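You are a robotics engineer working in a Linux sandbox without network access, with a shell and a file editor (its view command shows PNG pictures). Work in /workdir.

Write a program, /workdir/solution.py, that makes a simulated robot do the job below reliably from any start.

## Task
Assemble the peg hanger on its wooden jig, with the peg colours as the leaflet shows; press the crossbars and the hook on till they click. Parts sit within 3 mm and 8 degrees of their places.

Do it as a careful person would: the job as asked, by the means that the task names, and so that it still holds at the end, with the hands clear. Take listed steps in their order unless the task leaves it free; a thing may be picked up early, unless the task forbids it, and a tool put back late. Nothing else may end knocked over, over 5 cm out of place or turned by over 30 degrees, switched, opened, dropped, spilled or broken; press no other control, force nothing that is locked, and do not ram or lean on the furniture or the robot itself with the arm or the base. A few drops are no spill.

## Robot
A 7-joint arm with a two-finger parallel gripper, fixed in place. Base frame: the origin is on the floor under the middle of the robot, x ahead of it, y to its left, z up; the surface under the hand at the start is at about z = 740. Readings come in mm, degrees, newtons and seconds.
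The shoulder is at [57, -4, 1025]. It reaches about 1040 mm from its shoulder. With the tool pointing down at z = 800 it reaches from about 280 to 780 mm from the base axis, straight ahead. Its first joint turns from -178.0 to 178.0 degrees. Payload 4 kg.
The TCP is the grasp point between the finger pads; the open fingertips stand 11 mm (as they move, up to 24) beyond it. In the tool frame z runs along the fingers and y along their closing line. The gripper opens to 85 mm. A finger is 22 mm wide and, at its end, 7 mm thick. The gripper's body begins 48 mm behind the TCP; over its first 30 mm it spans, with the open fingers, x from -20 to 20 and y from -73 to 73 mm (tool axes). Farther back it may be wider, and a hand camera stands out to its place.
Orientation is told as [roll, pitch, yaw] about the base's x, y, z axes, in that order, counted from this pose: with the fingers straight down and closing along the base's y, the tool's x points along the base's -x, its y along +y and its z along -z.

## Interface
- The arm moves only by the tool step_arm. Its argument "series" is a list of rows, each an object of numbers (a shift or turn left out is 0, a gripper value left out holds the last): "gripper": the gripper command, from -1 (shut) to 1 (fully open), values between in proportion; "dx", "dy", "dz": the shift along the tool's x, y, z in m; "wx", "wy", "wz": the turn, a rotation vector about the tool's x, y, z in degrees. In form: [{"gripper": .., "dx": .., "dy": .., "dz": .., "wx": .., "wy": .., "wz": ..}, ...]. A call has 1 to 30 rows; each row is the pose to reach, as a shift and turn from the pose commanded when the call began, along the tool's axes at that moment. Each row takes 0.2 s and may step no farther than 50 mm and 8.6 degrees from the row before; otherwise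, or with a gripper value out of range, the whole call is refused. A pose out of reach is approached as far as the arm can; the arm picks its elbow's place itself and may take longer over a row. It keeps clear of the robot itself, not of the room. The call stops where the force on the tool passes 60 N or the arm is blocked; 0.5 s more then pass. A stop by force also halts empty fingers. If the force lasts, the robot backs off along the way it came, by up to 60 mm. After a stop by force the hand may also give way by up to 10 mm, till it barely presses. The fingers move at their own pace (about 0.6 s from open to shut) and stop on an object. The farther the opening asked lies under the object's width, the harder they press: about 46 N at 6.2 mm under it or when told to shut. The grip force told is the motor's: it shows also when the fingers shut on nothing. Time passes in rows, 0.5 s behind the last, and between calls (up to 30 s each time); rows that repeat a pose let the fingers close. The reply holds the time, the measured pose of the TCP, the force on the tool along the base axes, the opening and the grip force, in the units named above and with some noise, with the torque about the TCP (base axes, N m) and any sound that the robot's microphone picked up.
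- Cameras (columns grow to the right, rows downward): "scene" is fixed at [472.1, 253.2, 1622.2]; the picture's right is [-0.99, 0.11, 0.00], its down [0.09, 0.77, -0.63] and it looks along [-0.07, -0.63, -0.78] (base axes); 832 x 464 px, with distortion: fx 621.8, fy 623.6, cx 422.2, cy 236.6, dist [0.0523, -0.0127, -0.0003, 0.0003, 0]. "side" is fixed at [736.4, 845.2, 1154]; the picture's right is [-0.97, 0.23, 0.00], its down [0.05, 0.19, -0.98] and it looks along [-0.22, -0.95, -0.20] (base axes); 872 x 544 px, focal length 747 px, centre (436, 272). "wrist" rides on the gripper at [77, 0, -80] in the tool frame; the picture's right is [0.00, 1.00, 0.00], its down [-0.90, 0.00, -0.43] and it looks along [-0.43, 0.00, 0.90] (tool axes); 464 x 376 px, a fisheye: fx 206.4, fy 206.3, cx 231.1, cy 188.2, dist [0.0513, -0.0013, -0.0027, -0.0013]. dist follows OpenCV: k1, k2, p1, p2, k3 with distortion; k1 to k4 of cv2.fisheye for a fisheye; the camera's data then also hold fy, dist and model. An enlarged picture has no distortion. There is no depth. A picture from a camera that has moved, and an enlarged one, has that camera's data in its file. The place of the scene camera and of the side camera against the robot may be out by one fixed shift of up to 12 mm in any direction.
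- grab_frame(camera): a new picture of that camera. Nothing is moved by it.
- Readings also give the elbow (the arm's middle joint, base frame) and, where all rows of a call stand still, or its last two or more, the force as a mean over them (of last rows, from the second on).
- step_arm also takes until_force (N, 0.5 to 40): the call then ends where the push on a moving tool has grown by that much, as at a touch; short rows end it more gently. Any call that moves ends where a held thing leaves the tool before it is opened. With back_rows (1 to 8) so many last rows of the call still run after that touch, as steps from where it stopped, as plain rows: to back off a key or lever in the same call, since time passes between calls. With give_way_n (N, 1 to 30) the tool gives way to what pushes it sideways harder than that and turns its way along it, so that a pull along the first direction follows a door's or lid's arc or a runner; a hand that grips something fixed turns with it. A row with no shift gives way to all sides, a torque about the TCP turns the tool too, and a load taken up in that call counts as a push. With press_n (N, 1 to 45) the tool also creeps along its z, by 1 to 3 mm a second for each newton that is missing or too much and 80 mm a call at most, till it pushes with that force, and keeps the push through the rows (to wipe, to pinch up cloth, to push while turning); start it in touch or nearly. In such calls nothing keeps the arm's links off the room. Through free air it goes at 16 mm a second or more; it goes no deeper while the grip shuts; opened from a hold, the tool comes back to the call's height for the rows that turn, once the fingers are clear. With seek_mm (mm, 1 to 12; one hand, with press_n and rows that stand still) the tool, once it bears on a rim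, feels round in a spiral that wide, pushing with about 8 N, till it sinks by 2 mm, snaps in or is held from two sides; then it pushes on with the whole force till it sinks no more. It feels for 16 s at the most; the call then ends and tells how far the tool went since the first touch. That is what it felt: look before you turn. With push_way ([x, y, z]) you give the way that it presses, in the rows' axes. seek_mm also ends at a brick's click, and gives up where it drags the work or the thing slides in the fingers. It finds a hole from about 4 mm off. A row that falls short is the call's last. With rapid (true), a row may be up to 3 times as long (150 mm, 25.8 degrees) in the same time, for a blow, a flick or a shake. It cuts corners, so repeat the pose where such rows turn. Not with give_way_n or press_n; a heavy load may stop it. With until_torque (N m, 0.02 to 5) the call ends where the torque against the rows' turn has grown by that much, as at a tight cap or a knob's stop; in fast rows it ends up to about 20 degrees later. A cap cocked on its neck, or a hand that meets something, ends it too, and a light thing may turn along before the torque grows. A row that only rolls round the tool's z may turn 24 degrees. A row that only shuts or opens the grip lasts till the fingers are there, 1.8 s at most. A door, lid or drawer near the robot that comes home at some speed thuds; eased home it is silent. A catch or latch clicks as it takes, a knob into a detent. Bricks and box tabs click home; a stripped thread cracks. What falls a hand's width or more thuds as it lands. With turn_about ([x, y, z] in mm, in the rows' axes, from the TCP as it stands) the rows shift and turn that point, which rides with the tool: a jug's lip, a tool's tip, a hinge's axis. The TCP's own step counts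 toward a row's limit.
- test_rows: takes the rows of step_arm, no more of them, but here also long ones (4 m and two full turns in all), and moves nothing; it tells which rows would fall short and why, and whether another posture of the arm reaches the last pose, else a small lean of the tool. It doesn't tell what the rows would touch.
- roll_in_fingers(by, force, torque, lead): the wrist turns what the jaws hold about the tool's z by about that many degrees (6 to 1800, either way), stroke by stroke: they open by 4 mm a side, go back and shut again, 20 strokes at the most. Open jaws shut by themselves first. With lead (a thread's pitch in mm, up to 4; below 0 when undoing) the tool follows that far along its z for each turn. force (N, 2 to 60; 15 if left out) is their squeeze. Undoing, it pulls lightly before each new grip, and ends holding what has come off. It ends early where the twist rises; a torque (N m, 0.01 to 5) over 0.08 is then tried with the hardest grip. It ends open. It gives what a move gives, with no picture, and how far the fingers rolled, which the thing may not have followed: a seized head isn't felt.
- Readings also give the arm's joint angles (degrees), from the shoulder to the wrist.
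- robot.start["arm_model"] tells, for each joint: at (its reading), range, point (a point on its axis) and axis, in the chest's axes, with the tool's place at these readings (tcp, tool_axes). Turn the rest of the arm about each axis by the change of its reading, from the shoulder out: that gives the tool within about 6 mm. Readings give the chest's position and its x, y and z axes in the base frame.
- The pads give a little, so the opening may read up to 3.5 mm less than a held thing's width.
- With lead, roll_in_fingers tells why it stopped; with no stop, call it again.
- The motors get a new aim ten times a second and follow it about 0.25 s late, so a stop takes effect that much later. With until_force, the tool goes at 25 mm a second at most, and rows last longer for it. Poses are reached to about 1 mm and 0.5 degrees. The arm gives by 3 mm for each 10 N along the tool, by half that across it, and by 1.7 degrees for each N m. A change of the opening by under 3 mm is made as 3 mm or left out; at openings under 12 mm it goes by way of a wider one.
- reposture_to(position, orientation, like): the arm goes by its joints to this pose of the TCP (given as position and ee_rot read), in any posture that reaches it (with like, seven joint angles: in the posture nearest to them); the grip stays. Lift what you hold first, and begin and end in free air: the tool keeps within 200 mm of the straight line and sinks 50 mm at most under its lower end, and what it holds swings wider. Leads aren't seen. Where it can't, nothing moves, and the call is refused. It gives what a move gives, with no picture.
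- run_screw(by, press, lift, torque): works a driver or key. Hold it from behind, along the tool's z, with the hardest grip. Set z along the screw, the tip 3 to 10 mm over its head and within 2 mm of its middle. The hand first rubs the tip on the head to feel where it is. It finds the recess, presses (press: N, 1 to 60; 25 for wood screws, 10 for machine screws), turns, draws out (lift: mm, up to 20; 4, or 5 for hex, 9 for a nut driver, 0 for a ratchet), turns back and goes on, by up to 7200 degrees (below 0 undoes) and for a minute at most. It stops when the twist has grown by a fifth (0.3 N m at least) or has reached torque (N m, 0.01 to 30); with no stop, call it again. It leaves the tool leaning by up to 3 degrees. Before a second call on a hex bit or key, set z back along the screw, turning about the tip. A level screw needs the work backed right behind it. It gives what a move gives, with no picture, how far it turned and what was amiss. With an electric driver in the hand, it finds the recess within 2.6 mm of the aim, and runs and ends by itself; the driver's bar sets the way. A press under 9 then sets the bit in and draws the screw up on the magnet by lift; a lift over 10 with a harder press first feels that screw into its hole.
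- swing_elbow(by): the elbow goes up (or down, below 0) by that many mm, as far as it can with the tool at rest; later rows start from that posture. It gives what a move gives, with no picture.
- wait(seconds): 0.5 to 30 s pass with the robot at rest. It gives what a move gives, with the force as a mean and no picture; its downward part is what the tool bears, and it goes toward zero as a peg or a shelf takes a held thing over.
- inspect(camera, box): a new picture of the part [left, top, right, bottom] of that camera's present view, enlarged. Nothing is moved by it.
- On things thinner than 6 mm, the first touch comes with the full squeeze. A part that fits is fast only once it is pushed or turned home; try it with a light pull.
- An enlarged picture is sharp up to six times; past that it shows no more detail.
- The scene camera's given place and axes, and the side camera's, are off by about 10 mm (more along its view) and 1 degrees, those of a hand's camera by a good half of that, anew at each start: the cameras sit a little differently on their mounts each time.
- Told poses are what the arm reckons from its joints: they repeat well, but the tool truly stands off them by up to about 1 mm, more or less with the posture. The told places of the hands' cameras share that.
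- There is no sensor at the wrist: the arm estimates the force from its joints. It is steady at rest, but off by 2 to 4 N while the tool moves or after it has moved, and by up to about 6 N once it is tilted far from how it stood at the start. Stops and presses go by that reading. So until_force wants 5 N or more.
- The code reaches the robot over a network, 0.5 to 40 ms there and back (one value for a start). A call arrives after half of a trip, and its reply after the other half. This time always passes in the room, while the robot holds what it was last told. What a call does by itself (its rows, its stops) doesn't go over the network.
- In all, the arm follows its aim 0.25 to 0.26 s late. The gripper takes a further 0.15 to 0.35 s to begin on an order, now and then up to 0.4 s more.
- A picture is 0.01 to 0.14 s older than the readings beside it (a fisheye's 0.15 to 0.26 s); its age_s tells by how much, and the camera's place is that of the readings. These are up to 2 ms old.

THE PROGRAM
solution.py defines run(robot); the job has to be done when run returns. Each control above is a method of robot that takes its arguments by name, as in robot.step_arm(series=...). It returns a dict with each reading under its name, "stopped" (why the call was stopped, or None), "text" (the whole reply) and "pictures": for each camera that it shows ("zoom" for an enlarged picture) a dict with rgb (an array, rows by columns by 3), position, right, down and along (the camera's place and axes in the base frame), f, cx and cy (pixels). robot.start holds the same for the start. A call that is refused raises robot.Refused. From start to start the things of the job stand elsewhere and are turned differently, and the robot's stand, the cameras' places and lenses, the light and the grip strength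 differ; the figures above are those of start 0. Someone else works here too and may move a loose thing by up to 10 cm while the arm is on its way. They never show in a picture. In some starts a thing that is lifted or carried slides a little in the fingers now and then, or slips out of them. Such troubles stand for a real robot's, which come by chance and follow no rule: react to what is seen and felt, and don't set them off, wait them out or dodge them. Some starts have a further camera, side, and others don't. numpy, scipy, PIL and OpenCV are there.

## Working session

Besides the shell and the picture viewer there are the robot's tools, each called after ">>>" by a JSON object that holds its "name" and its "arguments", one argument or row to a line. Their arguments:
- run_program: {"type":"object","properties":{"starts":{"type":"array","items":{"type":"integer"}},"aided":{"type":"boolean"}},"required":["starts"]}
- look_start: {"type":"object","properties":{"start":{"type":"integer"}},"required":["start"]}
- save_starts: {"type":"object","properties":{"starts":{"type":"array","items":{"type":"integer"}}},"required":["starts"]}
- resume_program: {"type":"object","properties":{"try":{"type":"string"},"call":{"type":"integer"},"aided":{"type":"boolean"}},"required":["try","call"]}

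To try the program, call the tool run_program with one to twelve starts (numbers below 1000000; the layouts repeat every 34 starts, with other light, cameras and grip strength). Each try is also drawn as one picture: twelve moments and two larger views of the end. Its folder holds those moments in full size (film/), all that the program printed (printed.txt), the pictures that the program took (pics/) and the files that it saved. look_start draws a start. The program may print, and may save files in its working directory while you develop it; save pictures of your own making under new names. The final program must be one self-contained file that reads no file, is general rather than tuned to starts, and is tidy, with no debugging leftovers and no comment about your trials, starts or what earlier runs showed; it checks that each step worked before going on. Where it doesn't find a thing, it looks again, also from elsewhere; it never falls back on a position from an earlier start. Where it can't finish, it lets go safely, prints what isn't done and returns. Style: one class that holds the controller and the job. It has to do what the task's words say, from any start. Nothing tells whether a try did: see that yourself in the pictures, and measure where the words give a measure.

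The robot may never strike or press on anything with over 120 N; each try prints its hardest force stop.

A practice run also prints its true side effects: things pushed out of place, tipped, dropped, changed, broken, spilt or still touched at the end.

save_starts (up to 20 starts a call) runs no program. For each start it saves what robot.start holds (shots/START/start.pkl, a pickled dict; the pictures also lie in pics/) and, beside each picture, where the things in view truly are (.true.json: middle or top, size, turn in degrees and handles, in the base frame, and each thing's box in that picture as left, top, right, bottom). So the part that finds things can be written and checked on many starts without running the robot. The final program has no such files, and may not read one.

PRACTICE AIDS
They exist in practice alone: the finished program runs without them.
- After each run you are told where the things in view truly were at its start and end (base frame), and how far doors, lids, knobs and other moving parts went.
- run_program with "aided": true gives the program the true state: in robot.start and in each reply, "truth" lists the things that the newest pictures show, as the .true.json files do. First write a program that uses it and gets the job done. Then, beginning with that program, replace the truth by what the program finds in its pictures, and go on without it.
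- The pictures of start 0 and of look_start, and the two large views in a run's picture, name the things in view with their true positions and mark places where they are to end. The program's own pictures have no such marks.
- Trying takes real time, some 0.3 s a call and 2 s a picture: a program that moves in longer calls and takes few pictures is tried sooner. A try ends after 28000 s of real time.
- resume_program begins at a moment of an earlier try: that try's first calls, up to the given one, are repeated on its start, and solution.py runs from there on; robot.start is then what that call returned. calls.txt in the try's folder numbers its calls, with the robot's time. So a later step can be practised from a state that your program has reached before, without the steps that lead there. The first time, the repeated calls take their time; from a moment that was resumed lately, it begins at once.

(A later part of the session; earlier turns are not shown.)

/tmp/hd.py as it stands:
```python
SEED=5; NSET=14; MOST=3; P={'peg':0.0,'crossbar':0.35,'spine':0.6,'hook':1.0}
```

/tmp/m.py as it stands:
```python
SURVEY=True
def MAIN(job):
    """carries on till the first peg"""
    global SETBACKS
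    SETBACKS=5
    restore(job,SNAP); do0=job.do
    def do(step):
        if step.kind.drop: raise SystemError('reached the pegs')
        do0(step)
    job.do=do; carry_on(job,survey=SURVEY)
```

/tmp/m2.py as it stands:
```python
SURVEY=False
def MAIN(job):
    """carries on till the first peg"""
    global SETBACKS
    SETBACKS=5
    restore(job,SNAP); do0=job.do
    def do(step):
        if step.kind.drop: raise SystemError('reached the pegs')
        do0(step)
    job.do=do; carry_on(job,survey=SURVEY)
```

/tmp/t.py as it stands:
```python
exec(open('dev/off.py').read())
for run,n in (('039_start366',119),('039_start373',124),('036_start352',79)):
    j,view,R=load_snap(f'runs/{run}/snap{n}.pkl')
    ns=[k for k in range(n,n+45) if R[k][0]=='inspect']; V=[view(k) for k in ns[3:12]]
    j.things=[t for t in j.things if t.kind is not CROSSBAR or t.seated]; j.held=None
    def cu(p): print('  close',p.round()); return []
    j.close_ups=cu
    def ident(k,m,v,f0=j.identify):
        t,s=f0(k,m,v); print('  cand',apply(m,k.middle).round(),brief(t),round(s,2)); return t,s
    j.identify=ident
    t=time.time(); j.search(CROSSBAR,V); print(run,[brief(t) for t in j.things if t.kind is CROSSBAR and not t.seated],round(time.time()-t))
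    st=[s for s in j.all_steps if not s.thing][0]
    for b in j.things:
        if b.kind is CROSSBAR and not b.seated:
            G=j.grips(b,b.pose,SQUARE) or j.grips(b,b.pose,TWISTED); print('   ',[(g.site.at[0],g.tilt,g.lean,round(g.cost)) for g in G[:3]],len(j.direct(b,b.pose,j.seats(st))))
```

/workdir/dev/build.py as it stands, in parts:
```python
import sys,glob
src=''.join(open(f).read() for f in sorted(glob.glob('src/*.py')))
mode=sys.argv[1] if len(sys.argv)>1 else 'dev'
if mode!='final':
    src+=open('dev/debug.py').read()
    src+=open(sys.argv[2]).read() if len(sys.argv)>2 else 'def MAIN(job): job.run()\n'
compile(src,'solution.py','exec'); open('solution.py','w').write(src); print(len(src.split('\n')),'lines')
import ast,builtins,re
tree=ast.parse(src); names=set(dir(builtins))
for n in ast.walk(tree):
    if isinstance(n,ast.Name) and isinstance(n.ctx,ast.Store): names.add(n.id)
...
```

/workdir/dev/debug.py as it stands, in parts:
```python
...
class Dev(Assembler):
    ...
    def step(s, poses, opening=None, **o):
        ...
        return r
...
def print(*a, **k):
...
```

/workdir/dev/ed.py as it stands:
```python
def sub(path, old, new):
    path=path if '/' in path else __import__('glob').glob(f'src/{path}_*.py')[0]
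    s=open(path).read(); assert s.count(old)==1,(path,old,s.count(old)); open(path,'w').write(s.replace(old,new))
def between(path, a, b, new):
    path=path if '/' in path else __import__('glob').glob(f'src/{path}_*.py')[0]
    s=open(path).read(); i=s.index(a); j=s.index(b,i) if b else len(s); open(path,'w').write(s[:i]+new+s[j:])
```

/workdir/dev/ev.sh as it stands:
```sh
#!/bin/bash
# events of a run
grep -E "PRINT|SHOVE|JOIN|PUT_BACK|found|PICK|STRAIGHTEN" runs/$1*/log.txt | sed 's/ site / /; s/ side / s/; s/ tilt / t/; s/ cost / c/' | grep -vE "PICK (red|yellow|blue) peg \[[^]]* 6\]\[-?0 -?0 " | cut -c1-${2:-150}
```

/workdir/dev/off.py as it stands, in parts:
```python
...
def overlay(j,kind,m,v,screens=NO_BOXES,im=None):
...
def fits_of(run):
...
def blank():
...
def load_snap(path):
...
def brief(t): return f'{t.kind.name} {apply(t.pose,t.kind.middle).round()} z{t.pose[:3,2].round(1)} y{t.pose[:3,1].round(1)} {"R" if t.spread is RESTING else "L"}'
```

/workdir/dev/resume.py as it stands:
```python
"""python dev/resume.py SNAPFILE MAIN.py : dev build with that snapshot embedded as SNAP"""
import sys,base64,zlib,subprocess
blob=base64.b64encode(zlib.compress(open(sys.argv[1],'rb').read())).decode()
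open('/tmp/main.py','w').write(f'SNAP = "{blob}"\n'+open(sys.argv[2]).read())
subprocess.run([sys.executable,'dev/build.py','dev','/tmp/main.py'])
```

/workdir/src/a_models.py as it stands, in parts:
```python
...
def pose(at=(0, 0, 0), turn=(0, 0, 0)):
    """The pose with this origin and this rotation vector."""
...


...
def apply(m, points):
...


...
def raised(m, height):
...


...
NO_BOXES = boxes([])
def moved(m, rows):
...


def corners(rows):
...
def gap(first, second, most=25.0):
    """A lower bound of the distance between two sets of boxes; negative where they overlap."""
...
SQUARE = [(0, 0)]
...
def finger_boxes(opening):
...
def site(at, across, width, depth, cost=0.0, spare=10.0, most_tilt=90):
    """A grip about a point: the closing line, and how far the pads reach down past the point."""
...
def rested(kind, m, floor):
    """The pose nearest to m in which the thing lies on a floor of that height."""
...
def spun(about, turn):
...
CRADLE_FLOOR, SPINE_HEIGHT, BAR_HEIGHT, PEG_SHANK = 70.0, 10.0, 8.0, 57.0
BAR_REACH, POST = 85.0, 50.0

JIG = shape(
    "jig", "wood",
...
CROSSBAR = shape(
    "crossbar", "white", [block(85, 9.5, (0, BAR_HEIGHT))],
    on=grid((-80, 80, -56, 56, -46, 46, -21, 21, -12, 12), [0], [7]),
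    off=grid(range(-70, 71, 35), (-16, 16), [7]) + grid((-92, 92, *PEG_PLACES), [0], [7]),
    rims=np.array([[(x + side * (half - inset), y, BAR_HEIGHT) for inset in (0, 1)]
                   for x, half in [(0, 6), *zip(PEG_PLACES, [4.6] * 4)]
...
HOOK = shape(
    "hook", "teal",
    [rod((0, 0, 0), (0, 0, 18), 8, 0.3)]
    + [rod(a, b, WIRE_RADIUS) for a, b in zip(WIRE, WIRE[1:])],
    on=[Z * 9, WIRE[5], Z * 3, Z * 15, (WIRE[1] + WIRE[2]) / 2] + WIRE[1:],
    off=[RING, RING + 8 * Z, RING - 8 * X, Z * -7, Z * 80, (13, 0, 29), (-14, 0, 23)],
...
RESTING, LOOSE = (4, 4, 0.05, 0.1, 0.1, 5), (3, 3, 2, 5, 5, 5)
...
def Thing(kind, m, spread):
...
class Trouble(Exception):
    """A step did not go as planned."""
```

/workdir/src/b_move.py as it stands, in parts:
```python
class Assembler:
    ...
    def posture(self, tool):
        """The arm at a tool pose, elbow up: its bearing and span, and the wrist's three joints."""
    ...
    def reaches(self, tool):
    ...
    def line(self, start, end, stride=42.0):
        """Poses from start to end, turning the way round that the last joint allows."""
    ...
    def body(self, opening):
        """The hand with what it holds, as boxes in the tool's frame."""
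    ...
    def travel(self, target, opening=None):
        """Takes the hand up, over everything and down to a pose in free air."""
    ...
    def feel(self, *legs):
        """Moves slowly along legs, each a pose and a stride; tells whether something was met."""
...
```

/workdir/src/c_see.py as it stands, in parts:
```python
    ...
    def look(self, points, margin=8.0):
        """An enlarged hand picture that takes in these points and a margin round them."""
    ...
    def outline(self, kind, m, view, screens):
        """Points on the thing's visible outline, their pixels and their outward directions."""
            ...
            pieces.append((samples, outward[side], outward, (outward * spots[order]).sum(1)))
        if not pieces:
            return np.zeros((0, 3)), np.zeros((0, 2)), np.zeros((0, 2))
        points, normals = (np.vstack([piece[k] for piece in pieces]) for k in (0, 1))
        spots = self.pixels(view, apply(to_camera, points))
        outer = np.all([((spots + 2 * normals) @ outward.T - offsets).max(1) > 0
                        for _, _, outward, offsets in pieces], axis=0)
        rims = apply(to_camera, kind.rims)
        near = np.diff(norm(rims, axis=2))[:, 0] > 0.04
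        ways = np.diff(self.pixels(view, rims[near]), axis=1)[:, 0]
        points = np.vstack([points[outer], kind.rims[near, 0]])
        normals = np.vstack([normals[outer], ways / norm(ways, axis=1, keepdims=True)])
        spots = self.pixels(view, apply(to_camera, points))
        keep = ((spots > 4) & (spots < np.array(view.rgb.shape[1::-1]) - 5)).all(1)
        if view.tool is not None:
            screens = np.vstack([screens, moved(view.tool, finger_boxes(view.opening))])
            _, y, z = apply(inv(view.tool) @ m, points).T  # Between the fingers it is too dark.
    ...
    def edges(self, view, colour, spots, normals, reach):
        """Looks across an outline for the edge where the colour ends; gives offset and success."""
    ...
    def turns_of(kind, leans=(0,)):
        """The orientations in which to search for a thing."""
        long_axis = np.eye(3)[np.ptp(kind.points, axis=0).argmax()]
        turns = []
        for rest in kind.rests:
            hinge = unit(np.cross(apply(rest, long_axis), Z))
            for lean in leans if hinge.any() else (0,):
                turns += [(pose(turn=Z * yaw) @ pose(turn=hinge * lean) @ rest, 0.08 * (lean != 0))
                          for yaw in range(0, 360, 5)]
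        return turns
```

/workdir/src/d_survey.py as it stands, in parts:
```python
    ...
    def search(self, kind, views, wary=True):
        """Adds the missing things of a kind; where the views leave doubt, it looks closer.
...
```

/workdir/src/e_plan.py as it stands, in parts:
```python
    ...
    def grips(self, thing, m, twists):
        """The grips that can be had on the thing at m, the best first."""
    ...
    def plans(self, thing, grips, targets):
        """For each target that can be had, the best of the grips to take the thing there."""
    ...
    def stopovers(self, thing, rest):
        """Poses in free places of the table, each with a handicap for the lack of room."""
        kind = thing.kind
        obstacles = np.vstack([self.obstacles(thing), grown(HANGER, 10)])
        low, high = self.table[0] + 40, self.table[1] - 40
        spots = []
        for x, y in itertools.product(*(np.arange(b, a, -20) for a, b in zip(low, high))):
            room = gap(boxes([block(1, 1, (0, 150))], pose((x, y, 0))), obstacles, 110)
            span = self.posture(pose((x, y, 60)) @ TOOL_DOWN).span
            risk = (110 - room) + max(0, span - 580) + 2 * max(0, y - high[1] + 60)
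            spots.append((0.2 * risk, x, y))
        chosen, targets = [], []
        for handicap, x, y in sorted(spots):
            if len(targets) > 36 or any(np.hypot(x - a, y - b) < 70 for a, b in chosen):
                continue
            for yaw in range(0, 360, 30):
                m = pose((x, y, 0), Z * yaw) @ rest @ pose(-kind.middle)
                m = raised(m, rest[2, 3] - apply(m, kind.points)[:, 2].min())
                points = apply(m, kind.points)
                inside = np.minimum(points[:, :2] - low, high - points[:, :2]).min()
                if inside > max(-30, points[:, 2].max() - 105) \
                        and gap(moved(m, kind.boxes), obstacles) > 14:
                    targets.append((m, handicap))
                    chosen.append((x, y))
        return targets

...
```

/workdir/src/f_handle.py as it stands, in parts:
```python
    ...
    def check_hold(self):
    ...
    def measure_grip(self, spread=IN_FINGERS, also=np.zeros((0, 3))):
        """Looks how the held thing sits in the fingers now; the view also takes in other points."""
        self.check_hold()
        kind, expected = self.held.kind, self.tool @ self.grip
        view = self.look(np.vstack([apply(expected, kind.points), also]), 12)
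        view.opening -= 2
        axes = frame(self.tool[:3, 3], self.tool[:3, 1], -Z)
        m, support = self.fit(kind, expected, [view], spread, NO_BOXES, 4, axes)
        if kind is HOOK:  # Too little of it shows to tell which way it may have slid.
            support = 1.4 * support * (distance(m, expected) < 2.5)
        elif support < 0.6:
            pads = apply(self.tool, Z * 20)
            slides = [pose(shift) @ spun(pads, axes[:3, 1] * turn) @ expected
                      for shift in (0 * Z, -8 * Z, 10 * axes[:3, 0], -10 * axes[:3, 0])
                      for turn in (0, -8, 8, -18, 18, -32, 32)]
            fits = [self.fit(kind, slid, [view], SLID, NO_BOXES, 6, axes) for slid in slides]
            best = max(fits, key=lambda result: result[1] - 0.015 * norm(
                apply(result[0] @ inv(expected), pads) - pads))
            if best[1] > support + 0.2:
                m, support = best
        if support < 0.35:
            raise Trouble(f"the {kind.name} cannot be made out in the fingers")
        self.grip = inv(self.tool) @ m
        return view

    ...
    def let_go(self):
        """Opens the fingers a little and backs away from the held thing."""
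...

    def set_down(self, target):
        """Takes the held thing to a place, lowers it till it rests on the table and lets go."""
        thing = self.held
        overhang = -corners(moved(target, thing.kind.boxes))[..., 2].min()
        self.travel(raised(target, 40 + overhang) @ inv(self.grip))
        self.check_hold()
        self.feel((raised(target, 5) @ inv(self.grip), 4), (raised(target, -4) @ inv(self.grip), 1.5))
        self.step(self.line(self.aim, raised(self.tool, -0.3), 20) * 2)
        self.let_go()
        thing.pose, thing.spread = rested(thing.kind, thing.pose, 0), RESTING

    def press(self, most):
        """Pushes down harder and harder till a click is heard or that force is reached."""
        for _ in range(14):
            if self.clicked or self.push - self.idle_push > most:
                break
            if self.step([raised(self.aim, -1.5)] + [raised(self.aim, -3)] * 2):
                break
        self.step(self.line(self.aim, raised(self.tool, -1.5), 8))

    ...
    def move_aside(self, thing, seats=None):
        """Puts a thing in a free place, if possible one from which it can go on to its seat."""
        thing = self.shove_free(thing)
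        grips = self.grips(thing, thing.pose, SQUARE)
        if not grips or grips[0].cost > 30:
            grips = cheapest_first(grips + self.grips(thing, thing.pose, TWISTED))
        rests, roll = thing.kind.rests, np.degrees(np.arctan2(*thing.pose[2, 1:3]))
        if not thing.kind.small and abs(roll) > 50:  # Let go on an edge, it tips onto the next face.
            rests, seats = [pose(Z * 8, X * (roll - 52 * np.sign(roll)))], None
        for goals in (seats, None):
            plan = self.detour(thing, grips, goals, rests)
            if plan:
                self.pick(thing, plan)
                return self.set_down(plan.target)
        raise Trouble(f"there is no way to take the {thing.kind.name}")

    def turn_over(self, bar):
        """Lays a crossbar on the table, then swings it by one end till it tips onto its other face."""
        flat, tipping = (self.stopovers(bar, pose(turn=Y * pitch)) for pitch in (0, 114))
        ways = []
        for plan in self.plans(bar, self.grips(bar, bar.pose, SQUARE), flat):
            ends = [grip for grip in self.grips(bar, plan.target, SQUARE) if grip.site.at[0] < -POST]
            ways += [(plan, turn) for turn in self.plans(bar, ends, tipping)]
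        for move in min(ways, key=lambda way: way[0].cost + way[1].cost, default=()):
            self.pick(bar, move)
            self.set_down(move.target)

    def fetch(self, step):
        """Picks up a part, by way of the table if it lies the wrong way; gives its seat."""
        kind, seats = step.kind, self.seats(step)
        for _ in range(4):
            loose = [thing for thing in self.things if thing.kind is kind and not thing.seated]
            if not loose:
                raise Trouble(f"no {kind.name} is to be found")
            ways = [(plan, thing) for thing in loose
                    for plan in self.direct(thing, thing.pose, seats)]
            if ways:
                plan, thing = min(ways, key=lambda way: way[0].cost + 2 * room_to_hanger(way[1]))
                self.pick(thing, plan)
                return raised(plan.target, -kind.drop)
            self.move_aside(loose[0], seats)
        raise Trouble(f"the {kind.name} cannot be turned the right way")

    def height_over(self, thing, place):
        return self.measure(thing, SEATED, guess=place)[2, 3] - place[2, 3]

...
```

View /workdir/v/a.png

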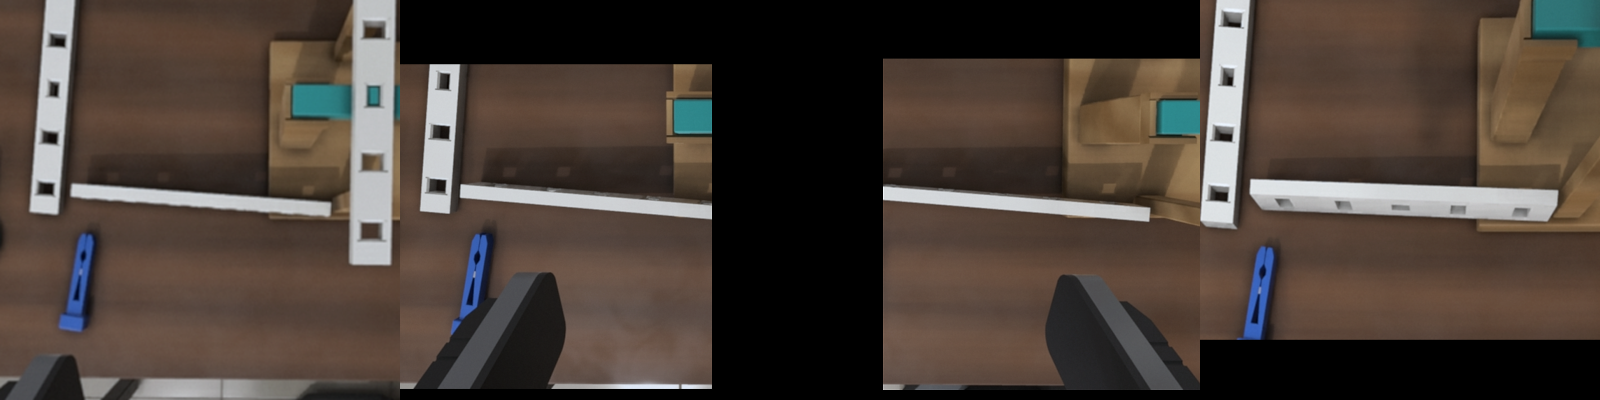

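```bash
cd /workdir && cat > /tmp/e.py <<'EOF'
exec(open('dev/ed.py').read())
between('f','    def turn_over(self, bar):','    def fetch(self','''    def turn_over(self, bar):
        """Lays a crossbar on the table, takes it by one end and turns it over like a page.

        The hand swings it past upright; the rest of the way it stands on its foot and pivots in
        the fingers.
        """
        def lowered(turn, degrees):
            foot, head = apply(turn.target, [X * BAR_REACH, turn.site.at])
            shift = apply(spun(foot, turn.target[:3, 1] * degrees), head) - head
            return pose(shift) @ turn.target @ inv(turn.hold)

        flat, obstacles, ways = self.stopovers(bar, np.eye(4)), self.obstacles(bar), []
        leaning = [(m @ PAST_UPRIGHT, handicap) for m, handicap in flat]
        for plan in self.plans(bar, self.grips(bar, bar.pose, SQUARE), flat):
            ends = [grip for grip in self.grips(bar, plan.target, SQUARE) if grip.site.at[0] < -POST]
            for turn in self.plans(bar, ends, leaning):
                strain = self.strain(lowered(turn, 57), turn.opening, obstacles, NO_BOXES)
                ways += [(plan.cost + turn.cost + strain, plan, turn)] * bool(strain < np.inf)
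        if not ways:
            raise Trouble("there is no room to turn the crossbar over")
        _, plan, turn = min(ways, key=lambda way: way[0])
        self.pick(bar, plan)
        self.set_down(plan.target)
        self.pick(bar, turn)
        self.touch_down(turn.target)
        self.feel(*[(lowered(turn, degrees), 4) for degrees in np.linspace(7, 57, 6)])
        self.let_go()

''')
between('f','    def set_down(self, target):','    def press(self','''    def touch_down(self, target):
        """Takes the held thing to a place and lowers it till it rests on the table."""
        overhang = -corners(moved(target, self.held.kind.boxes))[..., 2].min()
        tool = target @ inv(self.grip)
        self.travel(raised(tool, 40 + overhang))
        self.check_hold()
        self.feel((raised(tool, 5), 4), (raised(tool, -4), 1.5))
        self.step(self.line(self.aim, raised(self.tool, -0.3), 20) * 2)

    def set_down(self, target):
        thing = self.held
        self.touch_down(target)
        self.let_go()
        thing.pose, thing.spread = rested(thing.kind, thing.pose, 0), RESTING

''')
sub('e','''                points = apply(m, kind.points)
                inside = np.minimum(points[:, :2] - low, high - points[:, :2]).min()
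                if inside > max(-30, points[:, 2].max() - 105) \\
''','''                points = apply(m, kind.points)[:, :2]
                if (points > low - 30).all() and (points < high + 30).all() \\
''')
sub('a','''BAR_REACH, POST = 85.0, 50.0
''','''BAR_REACH, POST = 85.0, 50.0
PAST_UPRIGHT = spun(X * -BAR_REACH, Y * -66) @ spun(Z * BAR_HEIGHT / 2, Y * 180)
''')
sub('c',"        for rest in kind.rests:\n            hinge","        for rest in kind.rests if kind.small else kind.rests[:1]:\n            hinge")
EOF
python /tmp/e.py; cat > /tmp/t3.py <<'EOF'
exec(open('dev/off.py').read())
for f in ('046_start401/snap560','039_start373/snap124','039_start370/snap131','041_start366/snap114','046_start403/snap121'):
    j,view,R=load_snap(f'runs/{f}.pkl')
    b=Thing(CROSSBAR,pose((-75,0,80),Z*90),RESTING); j.things=[t for t in j.things if abs(t.pose[0,3]+75)>20]+[b]
    def pick(t,pl): print('  ',pl.site.at,pl.side,pl.tilt,round(pl.cost),apply(pl.target,b.kind.middle).round(),pl.target[:3,0],(pl.target@inv(pl.hold))[:3,2:].T.ravel())
    j.pick=pick; j.set_down=j.touch_down=lambda m:None; j.let_go=lambda:None; j.feel=lambda *l:print('   end',l[-1][0][:3,3],corners(moved(l[-1][0],finger_boxes(19)))[...,2].min())
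    t=time.time()
    try: j.turn_over(b)
    except Trouble as e: print(e)
    print(f,round(time.time()-t,1))
j,view,R=load_snap('runs/048_start401/snap64.pkl')
ns=[k for k in range(64,110) if R[k][0]=='inspect']; V=[view(k) for k in ns[3:12]]
j.things=[t for t in j.things if t.kind is not CROSSBAR or t.seated]; j.held=None
def cu(p): print('  close',p.round()); return []
j.close_ups=cu
def ident(k,m,v,f0=j.identify):
    t,s=f0(k,m,v); print('  cand',apply(m,k.middle).round(),brief(t),round(s,2)); return t,s
j.identify=ident; j.search(CROSSBAR,V)
EOF
python /tmp/t3.py; python /tmp/t.py | grep -v "^    "
```

```text
there is no room to turn the crossbar over
046_start401/snap560 6.2
there is no room to turn the crossbar over
039_start373/snap124 8.3
there is no room to turn the crossbar over
039_start370/snap131 4.8
there is no room to turn the crossbar over
041_start366/snap114 13.5
there is no room to turn the crossbar over
046_start403/snap121 8.5
  cand [275 -27 4] crossbar [274 -27 4] z[0 -0 1] y[-1 0.1 0] R 1.0
  cand [170 49 16] crossbar [172 48 16] z[-0.1 -1 -0] y[0.1 -0 1] L 0.14
  close [172 48 16]
  cand [170 49 16] crossbar [172 48 16] z[-0.1 -1 -0] y[0.1 -0 1] L 0.14
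  cand [367 130 83] crossbar [367 130 83] z[-1 0.1 -0.1] y[0.1 1 0.2] L 0.09
  cand [374 68 73] crossbar [374 68 73] z[0.1 0.8 0.5] y[1 -0.1 0] L 0.0
  cand [276 -24 4] crossbar [274 -27 4] z[0 -0 1] y[1 -0.1 -0] R 1.0
  cand [175 51 12] crossbar [172 49 15] z[-0.1 -1 -0] y[0.1 -0 1] L 0.14
  cand [73 -2 84] crossbar [75 -1 84] z[-0.1 0 1] y[-1 0 -0.1] L 0.99
  cand [378 70 4] crossbar [381 72 2] z[0.5 -0.2 0.8] y[0.8 0.2 -0.5] L 0.05
  cand [405 28 16] crossbar [405 24 9] z[-0.6 -0.1 0.8] y[-0.8 0 -0.6] L 0.03
  cand [378 -42 187] crossbar [378 -42 187] z[-0.1 -1 0.3] y[-1 0.1 0] L 0.0
  cand [427 36 4] crossbar [427 36 4] z[0 0 1] y[1 0.1 0] L 0.0
  cand [450 26 48] crossbar [453 25 48] z[0.5 -0 0.9] y[0.9 -0 -0.5] L 0.02
  cand [473 40 4] crossbar [473 40 4] z[-1 0 0] y[0 0 1] L 0.02
  cand [-66 -7 87] crossbar [-66 -6 87] z[1 0.2 0.1] y[0.1 -1 0.2] L 0.11
  cand [519 -107 91] crossbar [519 -107 91] z[0.7 0.6 0.3] y[0.6 -0.8 0] L 0.0
  cand [376 80 4] crossbar [380 79 4] z[0 -0 1] y[1 0 -0] R 0.02
  cand [3 -0 84] crossbar [-0 0 85] z[-0.1 0 1] y[-1 -0 -0.1] L 0.98
  cand [-55 -43 60] crossbar [-54 -44 57] z[-0.1 -0.6 0.8] y[-1 -0 -0.2] L 0.99
  close [-54 -44 57]
  cand [-55 -43 60] crossbar [-54 -44 57] z[-0.1 -0.6 0.8] y[-1 -0 -0.2] L 0.99
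039_start366 ['crossbar [-54 -44 57] z[-0.1 -0.6 0.8] y[-1 -0 -0.2] L'] 21
  cand [157 59 4] crossbar [158 60 4] z[0 -0 1] y[-1 0.1 0] R 0.99
  cand [76 -65 187] crossbar [76 -65 187] z[0 1 0.3] y[1 -0 0] L 0.0
  cand [376 77 4] crossbar [380 78 6] z[0.5 0.1 0.9] y[0.9 -0.1 -0.5] L 0.02
  cand [515 -101 87] crossbar [515 -101 87] z[0.9 0.4 0.3] y[0.4 -0.9 0] L 0.0
  cand [157 59 4] crossbar [158 60 4] z[0 -0 1] y[-1 0.1 0] R 0.99
  cand [76 -0 88] crossbar [74 -2 92] z[0.2 0 1] y[-1 0 0.2] L 0.86
  close [74 -2 92]
  cand [76 -0 88] crossbar [74 -2 92] z[0.2 0 1] y[-1 0 0.2] L 0.86
039_start373 ['crossbar [158 60 4] z[0 -0 1] y[-1 0.1 0] R', 'crossbar [74 -2 92] z[0.2 0 1] y[-1 0 0.2] L'] 24
  cand [176 -2 4] crossbar [174 -1 4] z[0 0 1] y[-1 0 0] R 0.78
  cand [19 62 43] crossbar [19 63 49] z[-0.1 0.5 0.9] y[1 0.3 -0] L 0.95
  close [19 63 49]
  cand [19 62 43] crossbar [19 63 49] z[-0.1 0.5 0.9] y[1 0.3 -0] L 0.95
036_start352 ['crossbar [174 -1 4] z[0 0 1] y[-1 0 0] R', 'crossbar [19 63 49] z[-0.1 0.5 0.9] y[1 0.3 -0] L'] 4
```

```bash
cd /workdir && cat > /tmp/e.py <<'EOF'
exec(open('dev/ed.py').read())
sub('c',"near = np.diff(norm(rims, axis=2))[:, 0] > 0.04","near = (np.diff(norm(rims, axis=2))[:, 0] > 0.04) & (abs(m[2, 1]) < 0.7)")
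EOF
python /tmp/e.py; cat > /tmp/t4.py <<'EOF'
exec(open('dev/off.py').read())
j,view,R=load_snap('runs/041_start366/snap114.pkl')
bar=Thing(CROSSBAR,pose((-75,0,80),Z*90),RESTING); j.things=[t for t in j.things if abs(t.pose[0,3]+75)>20]+[bar]
def lowered(turn, degrees):
    foot, head = apply(turn.target, [X * BAR_REACH, turn.site.at])
    shift = apply(spun(foot, turn.target[:3, 1] * degrees), head) - head
    return pose(shift) @ turn.target @ inv(turn.hold)
flat=j.stopovers(bar,np.eye(4)); leaning=[(m@PAST_UPRIGHT,h) for m,h in flat]; ob=j.obstacles(bar); seen=set()
for plan in j.plans(bar,j.grips(bar,bar.pose,SQUARE),flat):
    ends=[g for g in j.grips(bar,plan.target,SQUARE) if g.site.at[0]<-POST]
    for turn in j.plans(bar,ends,leaning):
        t=lowered(turn,57); key=tuple(t[:3,3].round())
        if key in seen: continue
        seen.add(key); a=j.posture(t)
        print(t[:3,3],t[:3,2],turn.side,round(corners(moved(t,j.body(29)))[...,2].min(),1),round(gap(moved(t,j.body(29)),ob)),[round(v) for v in vars(a).values()],j.reaches(t))
EOF
python /tmp/t4.py | head -20
```

```text
[332 140.9 29.1] [-0 -0.8 -0.6] -1 -11.0 25 [30, 385, 101, 53, 7] False
[336.7 69.5 26.8] [-0.4 -0.7 -0.5] -1 -26.3 25 [24, 547, 67, 68, 31] True
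[296.7 129.5 26.8] [-0.4 -0.7 -0.5] -1 -26.3 25 [29, 492, 66, 66, 21] True
[-150.5 -83.3 26.8] [-0.7 -0.4 -0.5] -1 -26.3 -36 [-30, 468, 96, 57, 18] True
[-198.5 -88 26.8] [-0.9 0 -0.5] -1 -26.3 -23 [-35, 598, 64, 72, 40] True
[-210.5 -123.3 26.8] [-0.7 -0.4 -0.5] -1 -26.3 -33 [-39, 496, 101, 54, 23] False
[332 20.9 29.1] [-0 -0.8 -0.6] -1 -11.0 25 [14, 432, 111, 48, 16] False
```

```bash
cd /workdir && cat > /tmp/e.py <<'EOF'
exec(open('dev/ed.py').read())
sub('f','''        def lowered(turn, degrees):
            foot, head = apply(turn.target, [X * BAR_REACH, turn.site.at])
            shift = apply(spun(foot, turn.target[:3, 1] * degrees), head) - head
            return pose(shift) @ turn.target @ inv(turn.hold)
''','''        def lowered(turn, degrees):
            return (turn.target @ spun(X * BAR_REACH, Y * degrees)
                    @ spun(turn.site.at, Y * -1.8 * degrees) @ inv(turn.hold))
''')
sub('f',"lowered(turn, 57)","lowered(turn, 60)")
sub('f',"np.linspace(7, 57, 6)","range(5, 61, 5)")
EOF
python /tmp/e.py; python /tmp/t3.py | head -28
```

```text
   [0 0 4] 1 0 40 [32 132 4] [-1 0 0] [0 0 -1 32 132 25.9]
   [-74 0 4] -1 54 107 [-22 132 79] [-0.4 0 -0.9] [-0.9 0 -0.5 32.1 132 149.5]
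   end [112.4 132 35.6] 9.91464291336958
046_start401/snap560 6.1
   [0 0 4] 1 0 21 [272 72 4] [-0.5 -0.9 0] [0 0 -1 272 72 25.9]
   [-74 0 4] -1 54 89 [245 25 79] [-0.2 -0.4 -0.9] [-0.4 -0.7 -0.5 272.1 72.1 149.5]
   end [312.2 141.6 35.6] 9.914642913369551
039_start373/snap124 8.1
   [0 0 4] 1 0 41 [-48 132 4] [-1 0 0] [0 0 -1 -48 132 25.9]
   [-74 0 4] -1 54 110 [-102 132 79] [-0.4 0 -0.9] [-0.9 0 -0.5 -47.9 132 149.5]
   end [32.4 132 35.6] 9.914642913369537
039_start370/snap131 4.6
   [0 0 4] 1 0 9 [292 -8 4] [-0.5 -0.9 0] [0 0 -1 292 -8 25.9]
   [-74 0 4] -1 54 77 [265 -55 79] [-0.2 -0.4 -0.9] [-0.4 -0.7 -0.5 292.1 -7.9 149.5]
   end [332.2 61.6 35.6] 9.914642913369594
041_start366/snap114 13.3
   [0 0 4] 1 -4 42 [32 132 4] [-1 0 0] [-0.1 0 -1 33.6 132 26.6]
   [-74 0 4] -1 54 105 [286 132 79] [0.4 -0 -0.9] [0.9 -0 -0.5 231.9 132 149.5]
   end [151.6 132 35.6] 9.91464291336958
046_start403/snap121 8.1
  cand [275 -27 4] crossbar [274 -27 4] z[0 -0 1] y[-1 0.1 0] R 1.0
  cand [170 49 16] crossbar [172 48 16] z[-0.1 -1 -0] y[0.1 -0 1] L 0.95
  close [172 48 16]
  cand [170 49 16] crossbar [172 48 16] z[-0.1 -1 -0] y[0.1 -0 1] L 0.95
```

```bash
cd /workdir && python dev/resume.py runs/048_start401/snap64.pkl /tmp/m.py; wc -l runs/048_start401/calls.txt
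```

```text
1895 lines
unknown names set()
unknown attrs set()
667 runs/048_start401/calls.txt
```

>>> {"name": "resume_program", "arguments": {
  "try": "048_start401",
  "call": 312
}}

```text
start 401: the program ran to its end; ended at 971 s after 148 calls; force stops 0; side effects: none; picture: runs/049_start401/film.png
truly, at the start (base frame, mm): hanger spine middle [854.0, -281.0, 754.0], turned -39.0 degrees; red peg middle [343.0, -555.0, 779.0], turned -135.0 degrees; red peg middle [343.0, -499.0, 779.0], turned -135.0 degrees; red peg middle [315.0, -640.0, 779.0], turned -135.0 degrees; red peg middle [315.0, -583.0, 779.0], turned -135.0 degrees; yellow peg middle [258.0, -583.0, 779.0], turned -135.0 degrees; yellow peg middle [400.0, -555.0, 779.0], turned -135.0 degrees; yellow peg middle [315.0, -527.0, 779.0], turned -135.0 degrees; yellow peg middle [343.0, -612.0, 779.0], turned -135.0 degrees; blue peg middle [371.0, -583.0, 779.0], turned -135.0 degrees; blue peg middle [286.0, -555.0, 779.0], turned -135.0 degrees; blue peg middle [371.0, -527.0, 779.0], turned -135.0 degrees; blue peg middle [286.0, -612.0, 779.0], turned -135.0 degrees; white crossbar middle [614.0, -268.0, 744.0], turned 52.0 degrees; white crossbar middle [660.0, -250.0, 744.0], turned -135.0 degrees; white crossbar middle [750.0, -257.0, 744.0], turned -140.0 degrees
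truly, at the end (base frame, mm): hanger spine middle [538.0, -431.0, 824.0], turned -135.0 degrees; red peg middle [343.0, -555.0, 779.0], turned -135.0 degrees; red peg middle [343.0, -499.0, 779.0], turned -135.0 degrees; red peg middle [315.0, -640.0, 779.0], turned -135.0 degrees; red peg middle [315.0, -583.0, 779.0], turned -135.0 degrees; yellow peg middle [258.0, -583.0, 779.0], turned -135.0 degrees; yellow peg middle [400.0, -555.0, 779.0], turned -135.0 degrees; yellow peg middle [315.0, -527.0, 779.0], turned -135.0 degrees; yellow peg middle [343.0, -612.0, 779.0], turned -135.0 degrees; blue peg middle [371.0, -583.0, 779.0], turned -135.0 degrees; blue peg middle [286.0, -555.0, 779.0], turned -135.0 degrees; blue peg middle [371.0, -527.0, 779.0], turned -135.0 degrees; blue peg middle [645.0, -176.0, 745.0], turned -144.0 degrees; white crossbar middle [591.0, -378.0, 824.0], turned 45.0 degrees; white crossbar middle [485.0, -484.0, 824.0], turned 45.0 degrees; white crossbar middle [538.0, -431.0, 824.0], turned -135.0 degrees
there is no way to take the crossbar
there is no way to take the crossbar
do:1892 < work:1746 < assemble:1760 < run:1773 < carry_on:1823 SystemError('reached the pegs')
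calls 147 cpu 35 clock 971.1
```

```bash
cd /workdir && bash dev/ev.sh 049 190 | grep -v "found [hb]"; python dev/resume.py runs/046_start401/snap247.pkl /tmp/m2.py
```

```text
#30   found crossbar [273.9 -26.9 -0][-0 0 85.2]
#30   found crossbar [171.7 51.7 14.5][82.9 0.2 -6.1]
#30 PICK crossbar [273.9 -26.9 -0][-0 0 85.2] [0 0 4] w 19 s1 t10 0 0 c5 -> [0 0 80][0 0 90]
PRINT there is no way to take the crossbar
#81   found crossbar [171.7 51.5 14.7][83.7 0.1 -6.1]
PRINT there is no way to take the crossbar
#112   found crossbar [171.7 52.2 14.8][88 -0.1 -6.1]
#112 PICK crossbar [171.7 52.2 14.8][88 -0.1 -6.1] [0 0 4] w 8.0 s1 t0 0 0 c48 -> [289.7 72 13.6][28.1 28.1 86.8]
#125 PICK crossbar [292.2 72.6 0][0 0 90] [0 0 4] w 19 s1 t4 0 0 c22 -> [-75 0 80][0 0 90]
PRINT do:1892 < work:1746 < assemble:1760 < run:1773 < carry_on:1823 SystemError('reached the pegs')
PRINT calls 147 cpu 35 clock 971.1
1895 lines
unknown names set()
unknown attrs set()
```

>>> {"name": "resume_program", "arguments": {
  "try": "046_start401",
  "call": 247
}}

```text
start 401: the program ran to its end; ended at 826 s after 130 calls; force stops 0; side effects: none; picture: runs/050_start401/film.png
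truly, at the start (base frame, mm): hanger spine middle [854.0, -281.0, 754.0], turned -39.0 degrees; red peg middle [343.0, -555.0, 779.0], turned -135.0 degrees; red peg middle [343.0, -499.0, 779.0], turned -135.0 degrees; red peg middle [315.0, -640.0, 779.0], turned -135.0 degrees; red peg middle [315.0, -583.0, 779.0], turned -135.0 degrees; yellow peg middle [258.0, -583.0, 779.0], turned -135.0 degrees; yellow peg middle [400.0, -555.0, 779.0], turned -135.0 degrees; yellow peg middle [315.0, -527.0, 779.0], turned -135.0 degrees; yellow peg middle [343.0, -612.0, 779.0], turned -135.0 degrees; blue peg middle [371.0, -583.0, 779.0], turned -135.0 degrees; blue peg middle [286.0, -555.0, 779.0], turned -135.0 degrees; blue peg middle [371.0, -527.0, 779.0], turned -135.0 degrees; blue peg middle [286.0, -612.0, 779.0], turned -135.0 degrees; white crossbar middle [614.0, -268.0, 744.0], turned 52.0 degrees; white crossbar middle [660.0, -250.0, 744.0], turned -135.0 degrees; white crossbar middle [750.0, -257.0, 744.0], turned -140.0 degrees
truly, at the end (base frame, mm): hanger spine middle [538.0, -431.0, 824.0], turned -135.0 degrees; red peg middle [343.0, -555.0, 779.0], turned -135.0 degrees; red peg middle [343.0, -499.0, 779.0], turned -135.0 degrees; red peg middle [315.0, -640.0, 779.0], turned -135.0 degrees; red peg middle [315.0, -583.0, 779.0], turned -135.0 degrees; yellow peg middle [258.0, -583.0, 779.0], turned -135.0 degrees; yellow peg middle [400.0, -555.0, 779.0], turned -135.0 degrees; yellow peg middle [315.0, -527.0, 779.0], turned -135.0 degrees; yellow peg middle [343.0, -612.0, 779.0], turned -135.0 degrees; blue peg middle [371.0, -583.0, 779.0], turned -135.0 degrees; blue peg middle [286.0, -555.0, 779.0], turned -135.0 degrees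; blue peg middle [371.0, -527.0, 779.0], turned -135.0 degrees; blue peg middle [645.0, -176.0, 745.0], turned -144.0 degrees; white crossbar middle [591.0, -378.0, 824.0], turned 45.0 degrees; white crossbar middle [538.0, -431.0, 824.0], turned -135.0 degrees; white crossbar middle [485.0, -484.0, 824.0], turned -135.0 degrees
the crossbar does not click with this face up
do:1892 < work:1746 < assemble:1760 < run:1773 < carry_on:1823 SystemError('reached the pegs')
calls 129 cpu 20 clock 825.7
```

```bash
cd /workdir && bash dev/ev.sh 050 190 | grep -v "found [hb]"; sed -n '/^#51 PICK/,/PRINT/p' runs/050_start401/log.txt | cut -c1-140 | tail -7
```

```text
#0 PICK crossbar [200.9 36.9 0][0 0 -104.2] [0 0 4] w 19 s-1 t0 0 0 c0 -> [0 0 80][-0 -0 -90]
#39 PICK crossbar [-0.2 -0.9 79.8][-0.3 -0.4 -90] [0 0 4] w 19 s-1 t0 0 0 c40 -> [32 132 0][0 0 180]
#50 PICK crossbar [32.2 131.1 0][-0 -0 -179.9] [-74 0 4] w 19 s-1 t54 0 0 c107 -> [-25.7 132 80.9][0 114 0]
PRINT the crossbar does not click with this face up
#91   found crossbar [26.4 131.9 -0][-0 -0 0]
#91   found crossbar [274 -27 -0][-0 0 85.3]
#91 PICK crossbar [26.4 131.9 -0][-0 -0 0] [0 0 4] w 19 s1 t0 0 0 c0 -> [0 0 80][0 0 90]
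#110 PICK crossbar [274 -27 -0][-0 0 85.3] [0 0 4] w 19 s1 t10 0 0 c5 -> [-75 0 80][0 0 90]
PRINT do:1892 < work:1746 < assemble:1760 < run:1773 < carry_on:1823 SystemError('reached the pegs')
PRINT calls 129 cpu 20 clock 825.7
```

```bash
cd /workdir && cat > /tmp/e.py <<'EOF'
exec(open('dev/ed.py').read())
sub('f','''        rests, roll = thing.kind.rests, np.degrees(np.arctan2(*thing.pose[2, 1:3]))
        if not thing.kind.small and abs(roll) > 50:  # Let go on an edge, it tips onto the next face.
''','''        rests, roll = thing.kind.rests, 90 * round(np.arctan2(*thing.pose[2, 1:3]) / (np.pi / 2))
        if roll and not thing.kind.small:  # Let go on an edge, it tips onto the next face.
''')
EOF
python /tmp/e.py; grep -B12 "PRINT the hook cannot" runs/046_start404/log.txt runs/046_start406/log.txt -h | cut -c1-150; grep -h "hook v1" runs/046_start40[0257]/log.txt | tail -22 | cut -c1-120
```

```text
#458  step8  [-74.6 68.1 191.7] psi 180 lean 0 err [0.8 0.2 -0.3] 0.0 F [1 -1 -1] op 20.4  
#459  fit320 blue peg v1 sup 0.98 [-75.6 66.9 31.2][0.2 -0.3 -1.2] d [0.1 -0.2 0.2] [0.2 -0.3 -1.5]
#459 PICK hook [232.5 71.8 0][-0 0 117.9] site [0 0 24] w 6 side 1 tilt 0 0 0 cost 0 -> [0 0 88][0 0 0]
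#460  step13 g22 [232.2 72.6 112.9] psi 118 lean 0 err [-0.2 0.8 -0.6] 0.2 F [1 -1 -1] op 20.4  
#461  fit321 hook v1 sup 0.86 [231.8 72 0][-0 0 117.6] d [-0.7 0.3 0] [-0 -0 -0.2]
#462  step3  [231.5 72.7 103.1] psi 118 lean 0 err [-0.3 0.7 -0.4] 0.2 F [2 -2 0] op 20.4  
#463  step17 uf [231.3 71.7 43.5] psi 118 lean 0 err [-0.5 -0.4 -0] 0.2 F [0 -1 -1] op 20.4  
#464  step3 g0 [231.4 71.6 43.9] psi 118 lean 0 err [-0.4 -0.5 0.4] 0.3 F [1 -1 0] op 6.4  
#465  step7  [231.9 71.9 83] psi 118 lean 0 err [0.1 -0.1 -0.5] 0.2 F [0 -2 -1] op 6.4  
#465 INSERT hook
#466  step22  [-0.3 0 159.1] psi 0 lean 0 err [-0 0 0.2] 0.2 F [0 0 -1] op 6.4  
#467  fit322 hook v1 sup 0.00 [-0.3 0.2 43.9][-0 179.9 -0.3] d [0 -0 0] [-0 0 0]
PRINT the hook cannot be made out in the fingers
--
#584  step3 g24 [268.5 81.2 24] psi 30 lean 53 err [0 0 0.3] 0.0 F [-2 -1 1] op 23.5  
#585  step8  [316.6 109 65.8] psi 30 lean 53 err [-0.4 -0.4 -0.1] 0.0 F [-1 -1 -1] op 23.5  
#585 PICK hook [252.4 72 0][-0 -0 -60] site [0 0 24] w 6 side -1 tilt 0 0 0 cost 0 -> [0 0 88][0 0 0]
#587  step27 g22 [252.4 71.7 113.6] psi 120 lean 0 err [-0 -0.3 0.1] 0.1 F [-2 0 -1] op 23.5  
#588  fit318 hook v1 sup 0.95 [251.5 71.8 0][-0.1 -0 -60.4] d [-0.9 -0.2 0] [-0.1 0 -0.4]
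#589  step3  [251.3 71.8 103.2] psi 120 lean 0 err [-0.2 0 -0.3] 0.3 F [-1 -1 1] op 23.5  
#590  step17 uf [251.2 71.5 43.7] psi 119 lean 0 err [-0.3 -0.3 0.2] 0.2 F [-2 -1 0] op 23.5  
#591  step3 g0 [251.2 71.5 43.9] psi 119 lean 0 err [-0.3 -0.3 0.4] 0.2 F [-2 0 0] op 6.4  
#592  step7  [251.6 71.7 83.3] psi 119 lean 0 err [0 -0.1 -0.2] 0.2 F [-2 0 0] op 6.4  
#592 INSERT hook
#593  step14  [-0.2 0.2 159] psi 180 lean 0 err [-0.4 0.2 0.1] 0.2 F [-1 -2 0] op 6.4  
#594  fit319 hook v1 sup 0.00 [-0.1 -0 43.9][-180 -0 0.1] d [0 -0 0] [0 -0 0]
PRINT the hook cannot be made out in the fingers
#41  fit61 hook v1 sup 0.91 [-112.7 154.4 9.5][-6.4 129.8 -118.9] d [-0.2 -0.2 0] [0 -0 -0.3]
#430  fit205 hook v1 sup 0.96 [180.4 49.7 9.5][-89.3 38 -34.9] d [0.1 -0.4 0] [0 -0 0]
#443  fit206 hook v1 sup 0.98 [251.2 12.5 0][-0 0.1 120.6] d [-0.8 0.6 0] [-0.1 -0 0.8]
#476  fit259 hook v1 sup 0.95 [236.8 13 0][-0 0.1 113] d [-0.8 0.2 0] [-0.1 -0 0.2]
#482  fit260 hook v1 sup 0.69 [-0.5 0.3 45][0 -179.8 0.3] d [0.2 0.1 0.6] [-0.1 0.1 0]
#37  fit61 hook v1 sup 0.76 [-34.2 78.8 9.4][-77 -66.1 60.7] d [0.1 0.1 0] [0 0.1 0.2]
#641  fit383 hook v1 sup 0.98 [315.9 40.5 9.5][-92.8 23.5 -21.5] d [0.4 0.1 0] [0 0 0.1]
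#654  fit384 hook v1 sup 0.87 [251.9 71.9 0][-0 0.1 120.8] d [-0.5 0.1 0] [-0 0 0.9]
#699  fit438 hook v1 sup 0.87 [78.6 27.2 17.5][-78.4 -63.9 58.6] d [-0.7 -0.4 0] [-0 0 -1]
#769  fit497 hook v1 sup 0.95 [-385.8 40.9 9.5][-92.6 24.7 -22.7] d [0.2 0.1 -0] [0 -0 0.1]
#782  fit498 hook v1 sup 0.90 [284.6 55.1 9.5][-85 -50.1 45.9] d [0.6 0.4 0] [-0 0 0.8]
#795  fit499 hook v1 sup 0.89 [251.1 71.3 0][-0 0.1 119.9] d [-0.9 -0.1 0] [-0 0 0.1]
#801  fit500 hook v1 sup 0.72 [-0 0.1 43.8][0 179.8 0.2] d [-0.1 0.1 -0.1] [-0.1 -0.1 -0]
#388  fit206 hook v1 sup 0.87 [-183.8 114.7 9.5][-94.7 8.1 -7.5] d [-0.1 0.2 0] [0 -0 0]
#401  fit207 hook v1 sup 0.81 [282.9 33.6 9.5][-85.3 -49.2 45.2] d [-0.4 0.5 -0] [0 0.1 -0]
#414  fit208 hook v1 sup 0.94 [251.7 52.3 0][-0 0.1 118.2] d [-0.4 0.4 0] [-0.1 0 -1.6]
#420  fit209 hook v1 sup 0.58 [-0.4 0.1 44.9][-0 -179.9 -0.2] d [0.2 0.2 0.6] [-0.1 0.2 -0]
#38  fit61 hook v1 sup 0.81 [-58.9 68.5 9.5][-85.8 -48 44.1] d [1.7 -0.6 0] [0 0.1 1.6]
#65  fit120 hook v1 sup 0.81 [-57.4 69.5 9.5][-83.3 -53.9 49.4] d [0.7 0.3 0] [0 0 1]
#457  fit262 hook v1 sup 0.97 [191 43.7 9.5][-92 27.6 -25.3] d [0.8 -0.5 0] [0 0 0]
#470  fit263 hook v1 sup 0.93 [251.7 72.1 0][-0 0.1 121.7] d [-0.7 0.6 0] [-0.1 0 1.6]
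#476  fit264 hook v1 sup 0.65 [0.1 0.3 44.4][-0 -179.7 0.3] d [0.1 0.2 0.1] [-0.1 0.1 -0]
```

```bash
cd /workdir && cat > /tmp/t4.py <<'EOF'
exec(open('dev/off.py').read())
ims=[]; j=blank()
for run,n in (('046_start404',322),('046_start406',319),('046_start407',264),('046_start405',209)):
    f=fits_of(run)[n]; j.mount=f.mount; v=f.view
    p,s,nn=j.outline(HOOK,f.guess,v,NO_BOXES); o,g=j.edges(v,'teal',s,nn,int(4*v.f/130)); print(len(s),g.sum(),v.f,v.opening)
    ims.append(cv2.resize(overlay(j,HOOK,f.guess,v),(480,480)))
cv2.imwrite('v/a.png',np.hstack(ims))
EOF
python /tmp/t4.py
```

```text
22 21 498.2 4.4
20 17 344.8 4.4
21 18 482.9 4.5
21 20 519.7 4.5
```

View /workdir/v/a.png

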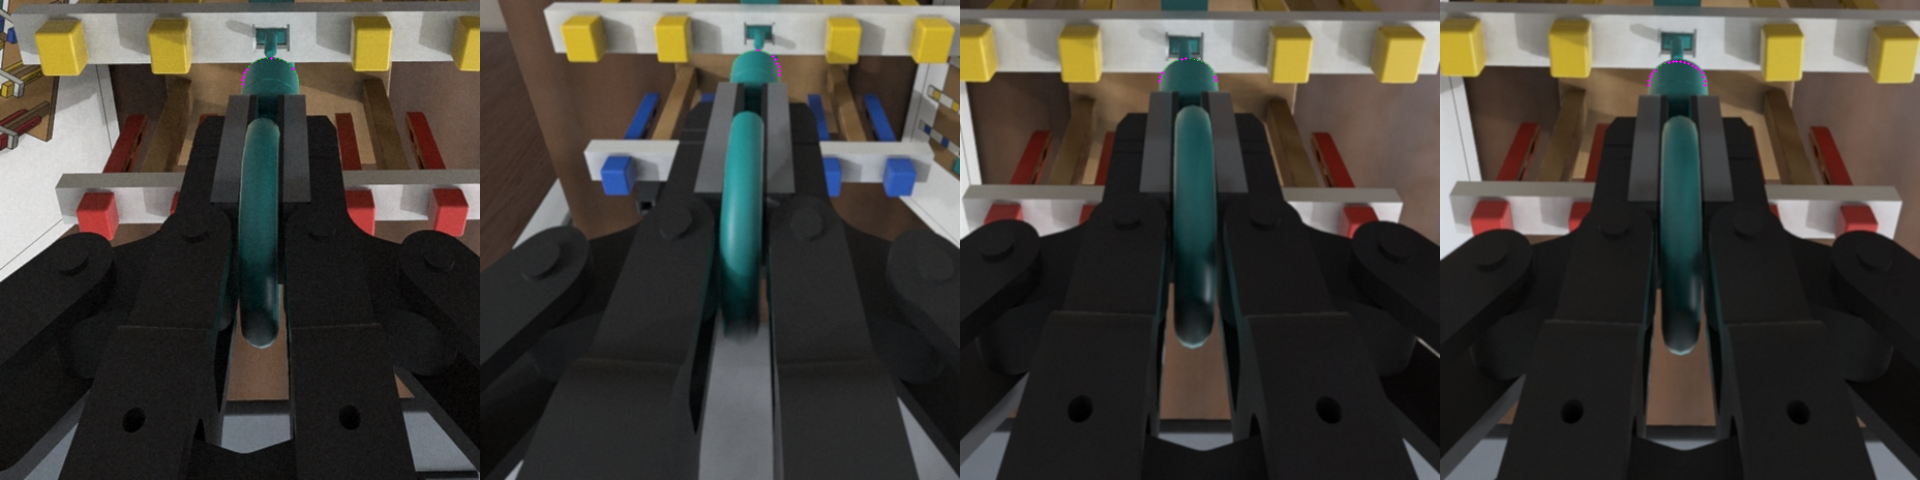

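```bash
cd /workdir && cat > /tmp/e.py <<'EOF'
exec(open('dev/ed.py').read())
sub('f','''        view = self.look(np.vstack([apply(expected, kind.points), also]), 12)
''','''        shown = kind.solids[0] if kind is HOOK else kind
        view = self.look(np.vstack([apply(expected, shown.points), also]), 12)
''')
EOF
python /tmp/e.py; echo "SEED=7; NSET=16; MOST=3; P={'peg':0.0,'crossbar':0.5,'spine':0.7,'hook':1.0}" > /tmp/hd.py; cat /tmp/hd.py dev/m_drops.py > /tmp/main.py; python dev/build.py dev /tmp/main.py
```

```text
1910 lines
unknown names set()
unknown attrs set()
```

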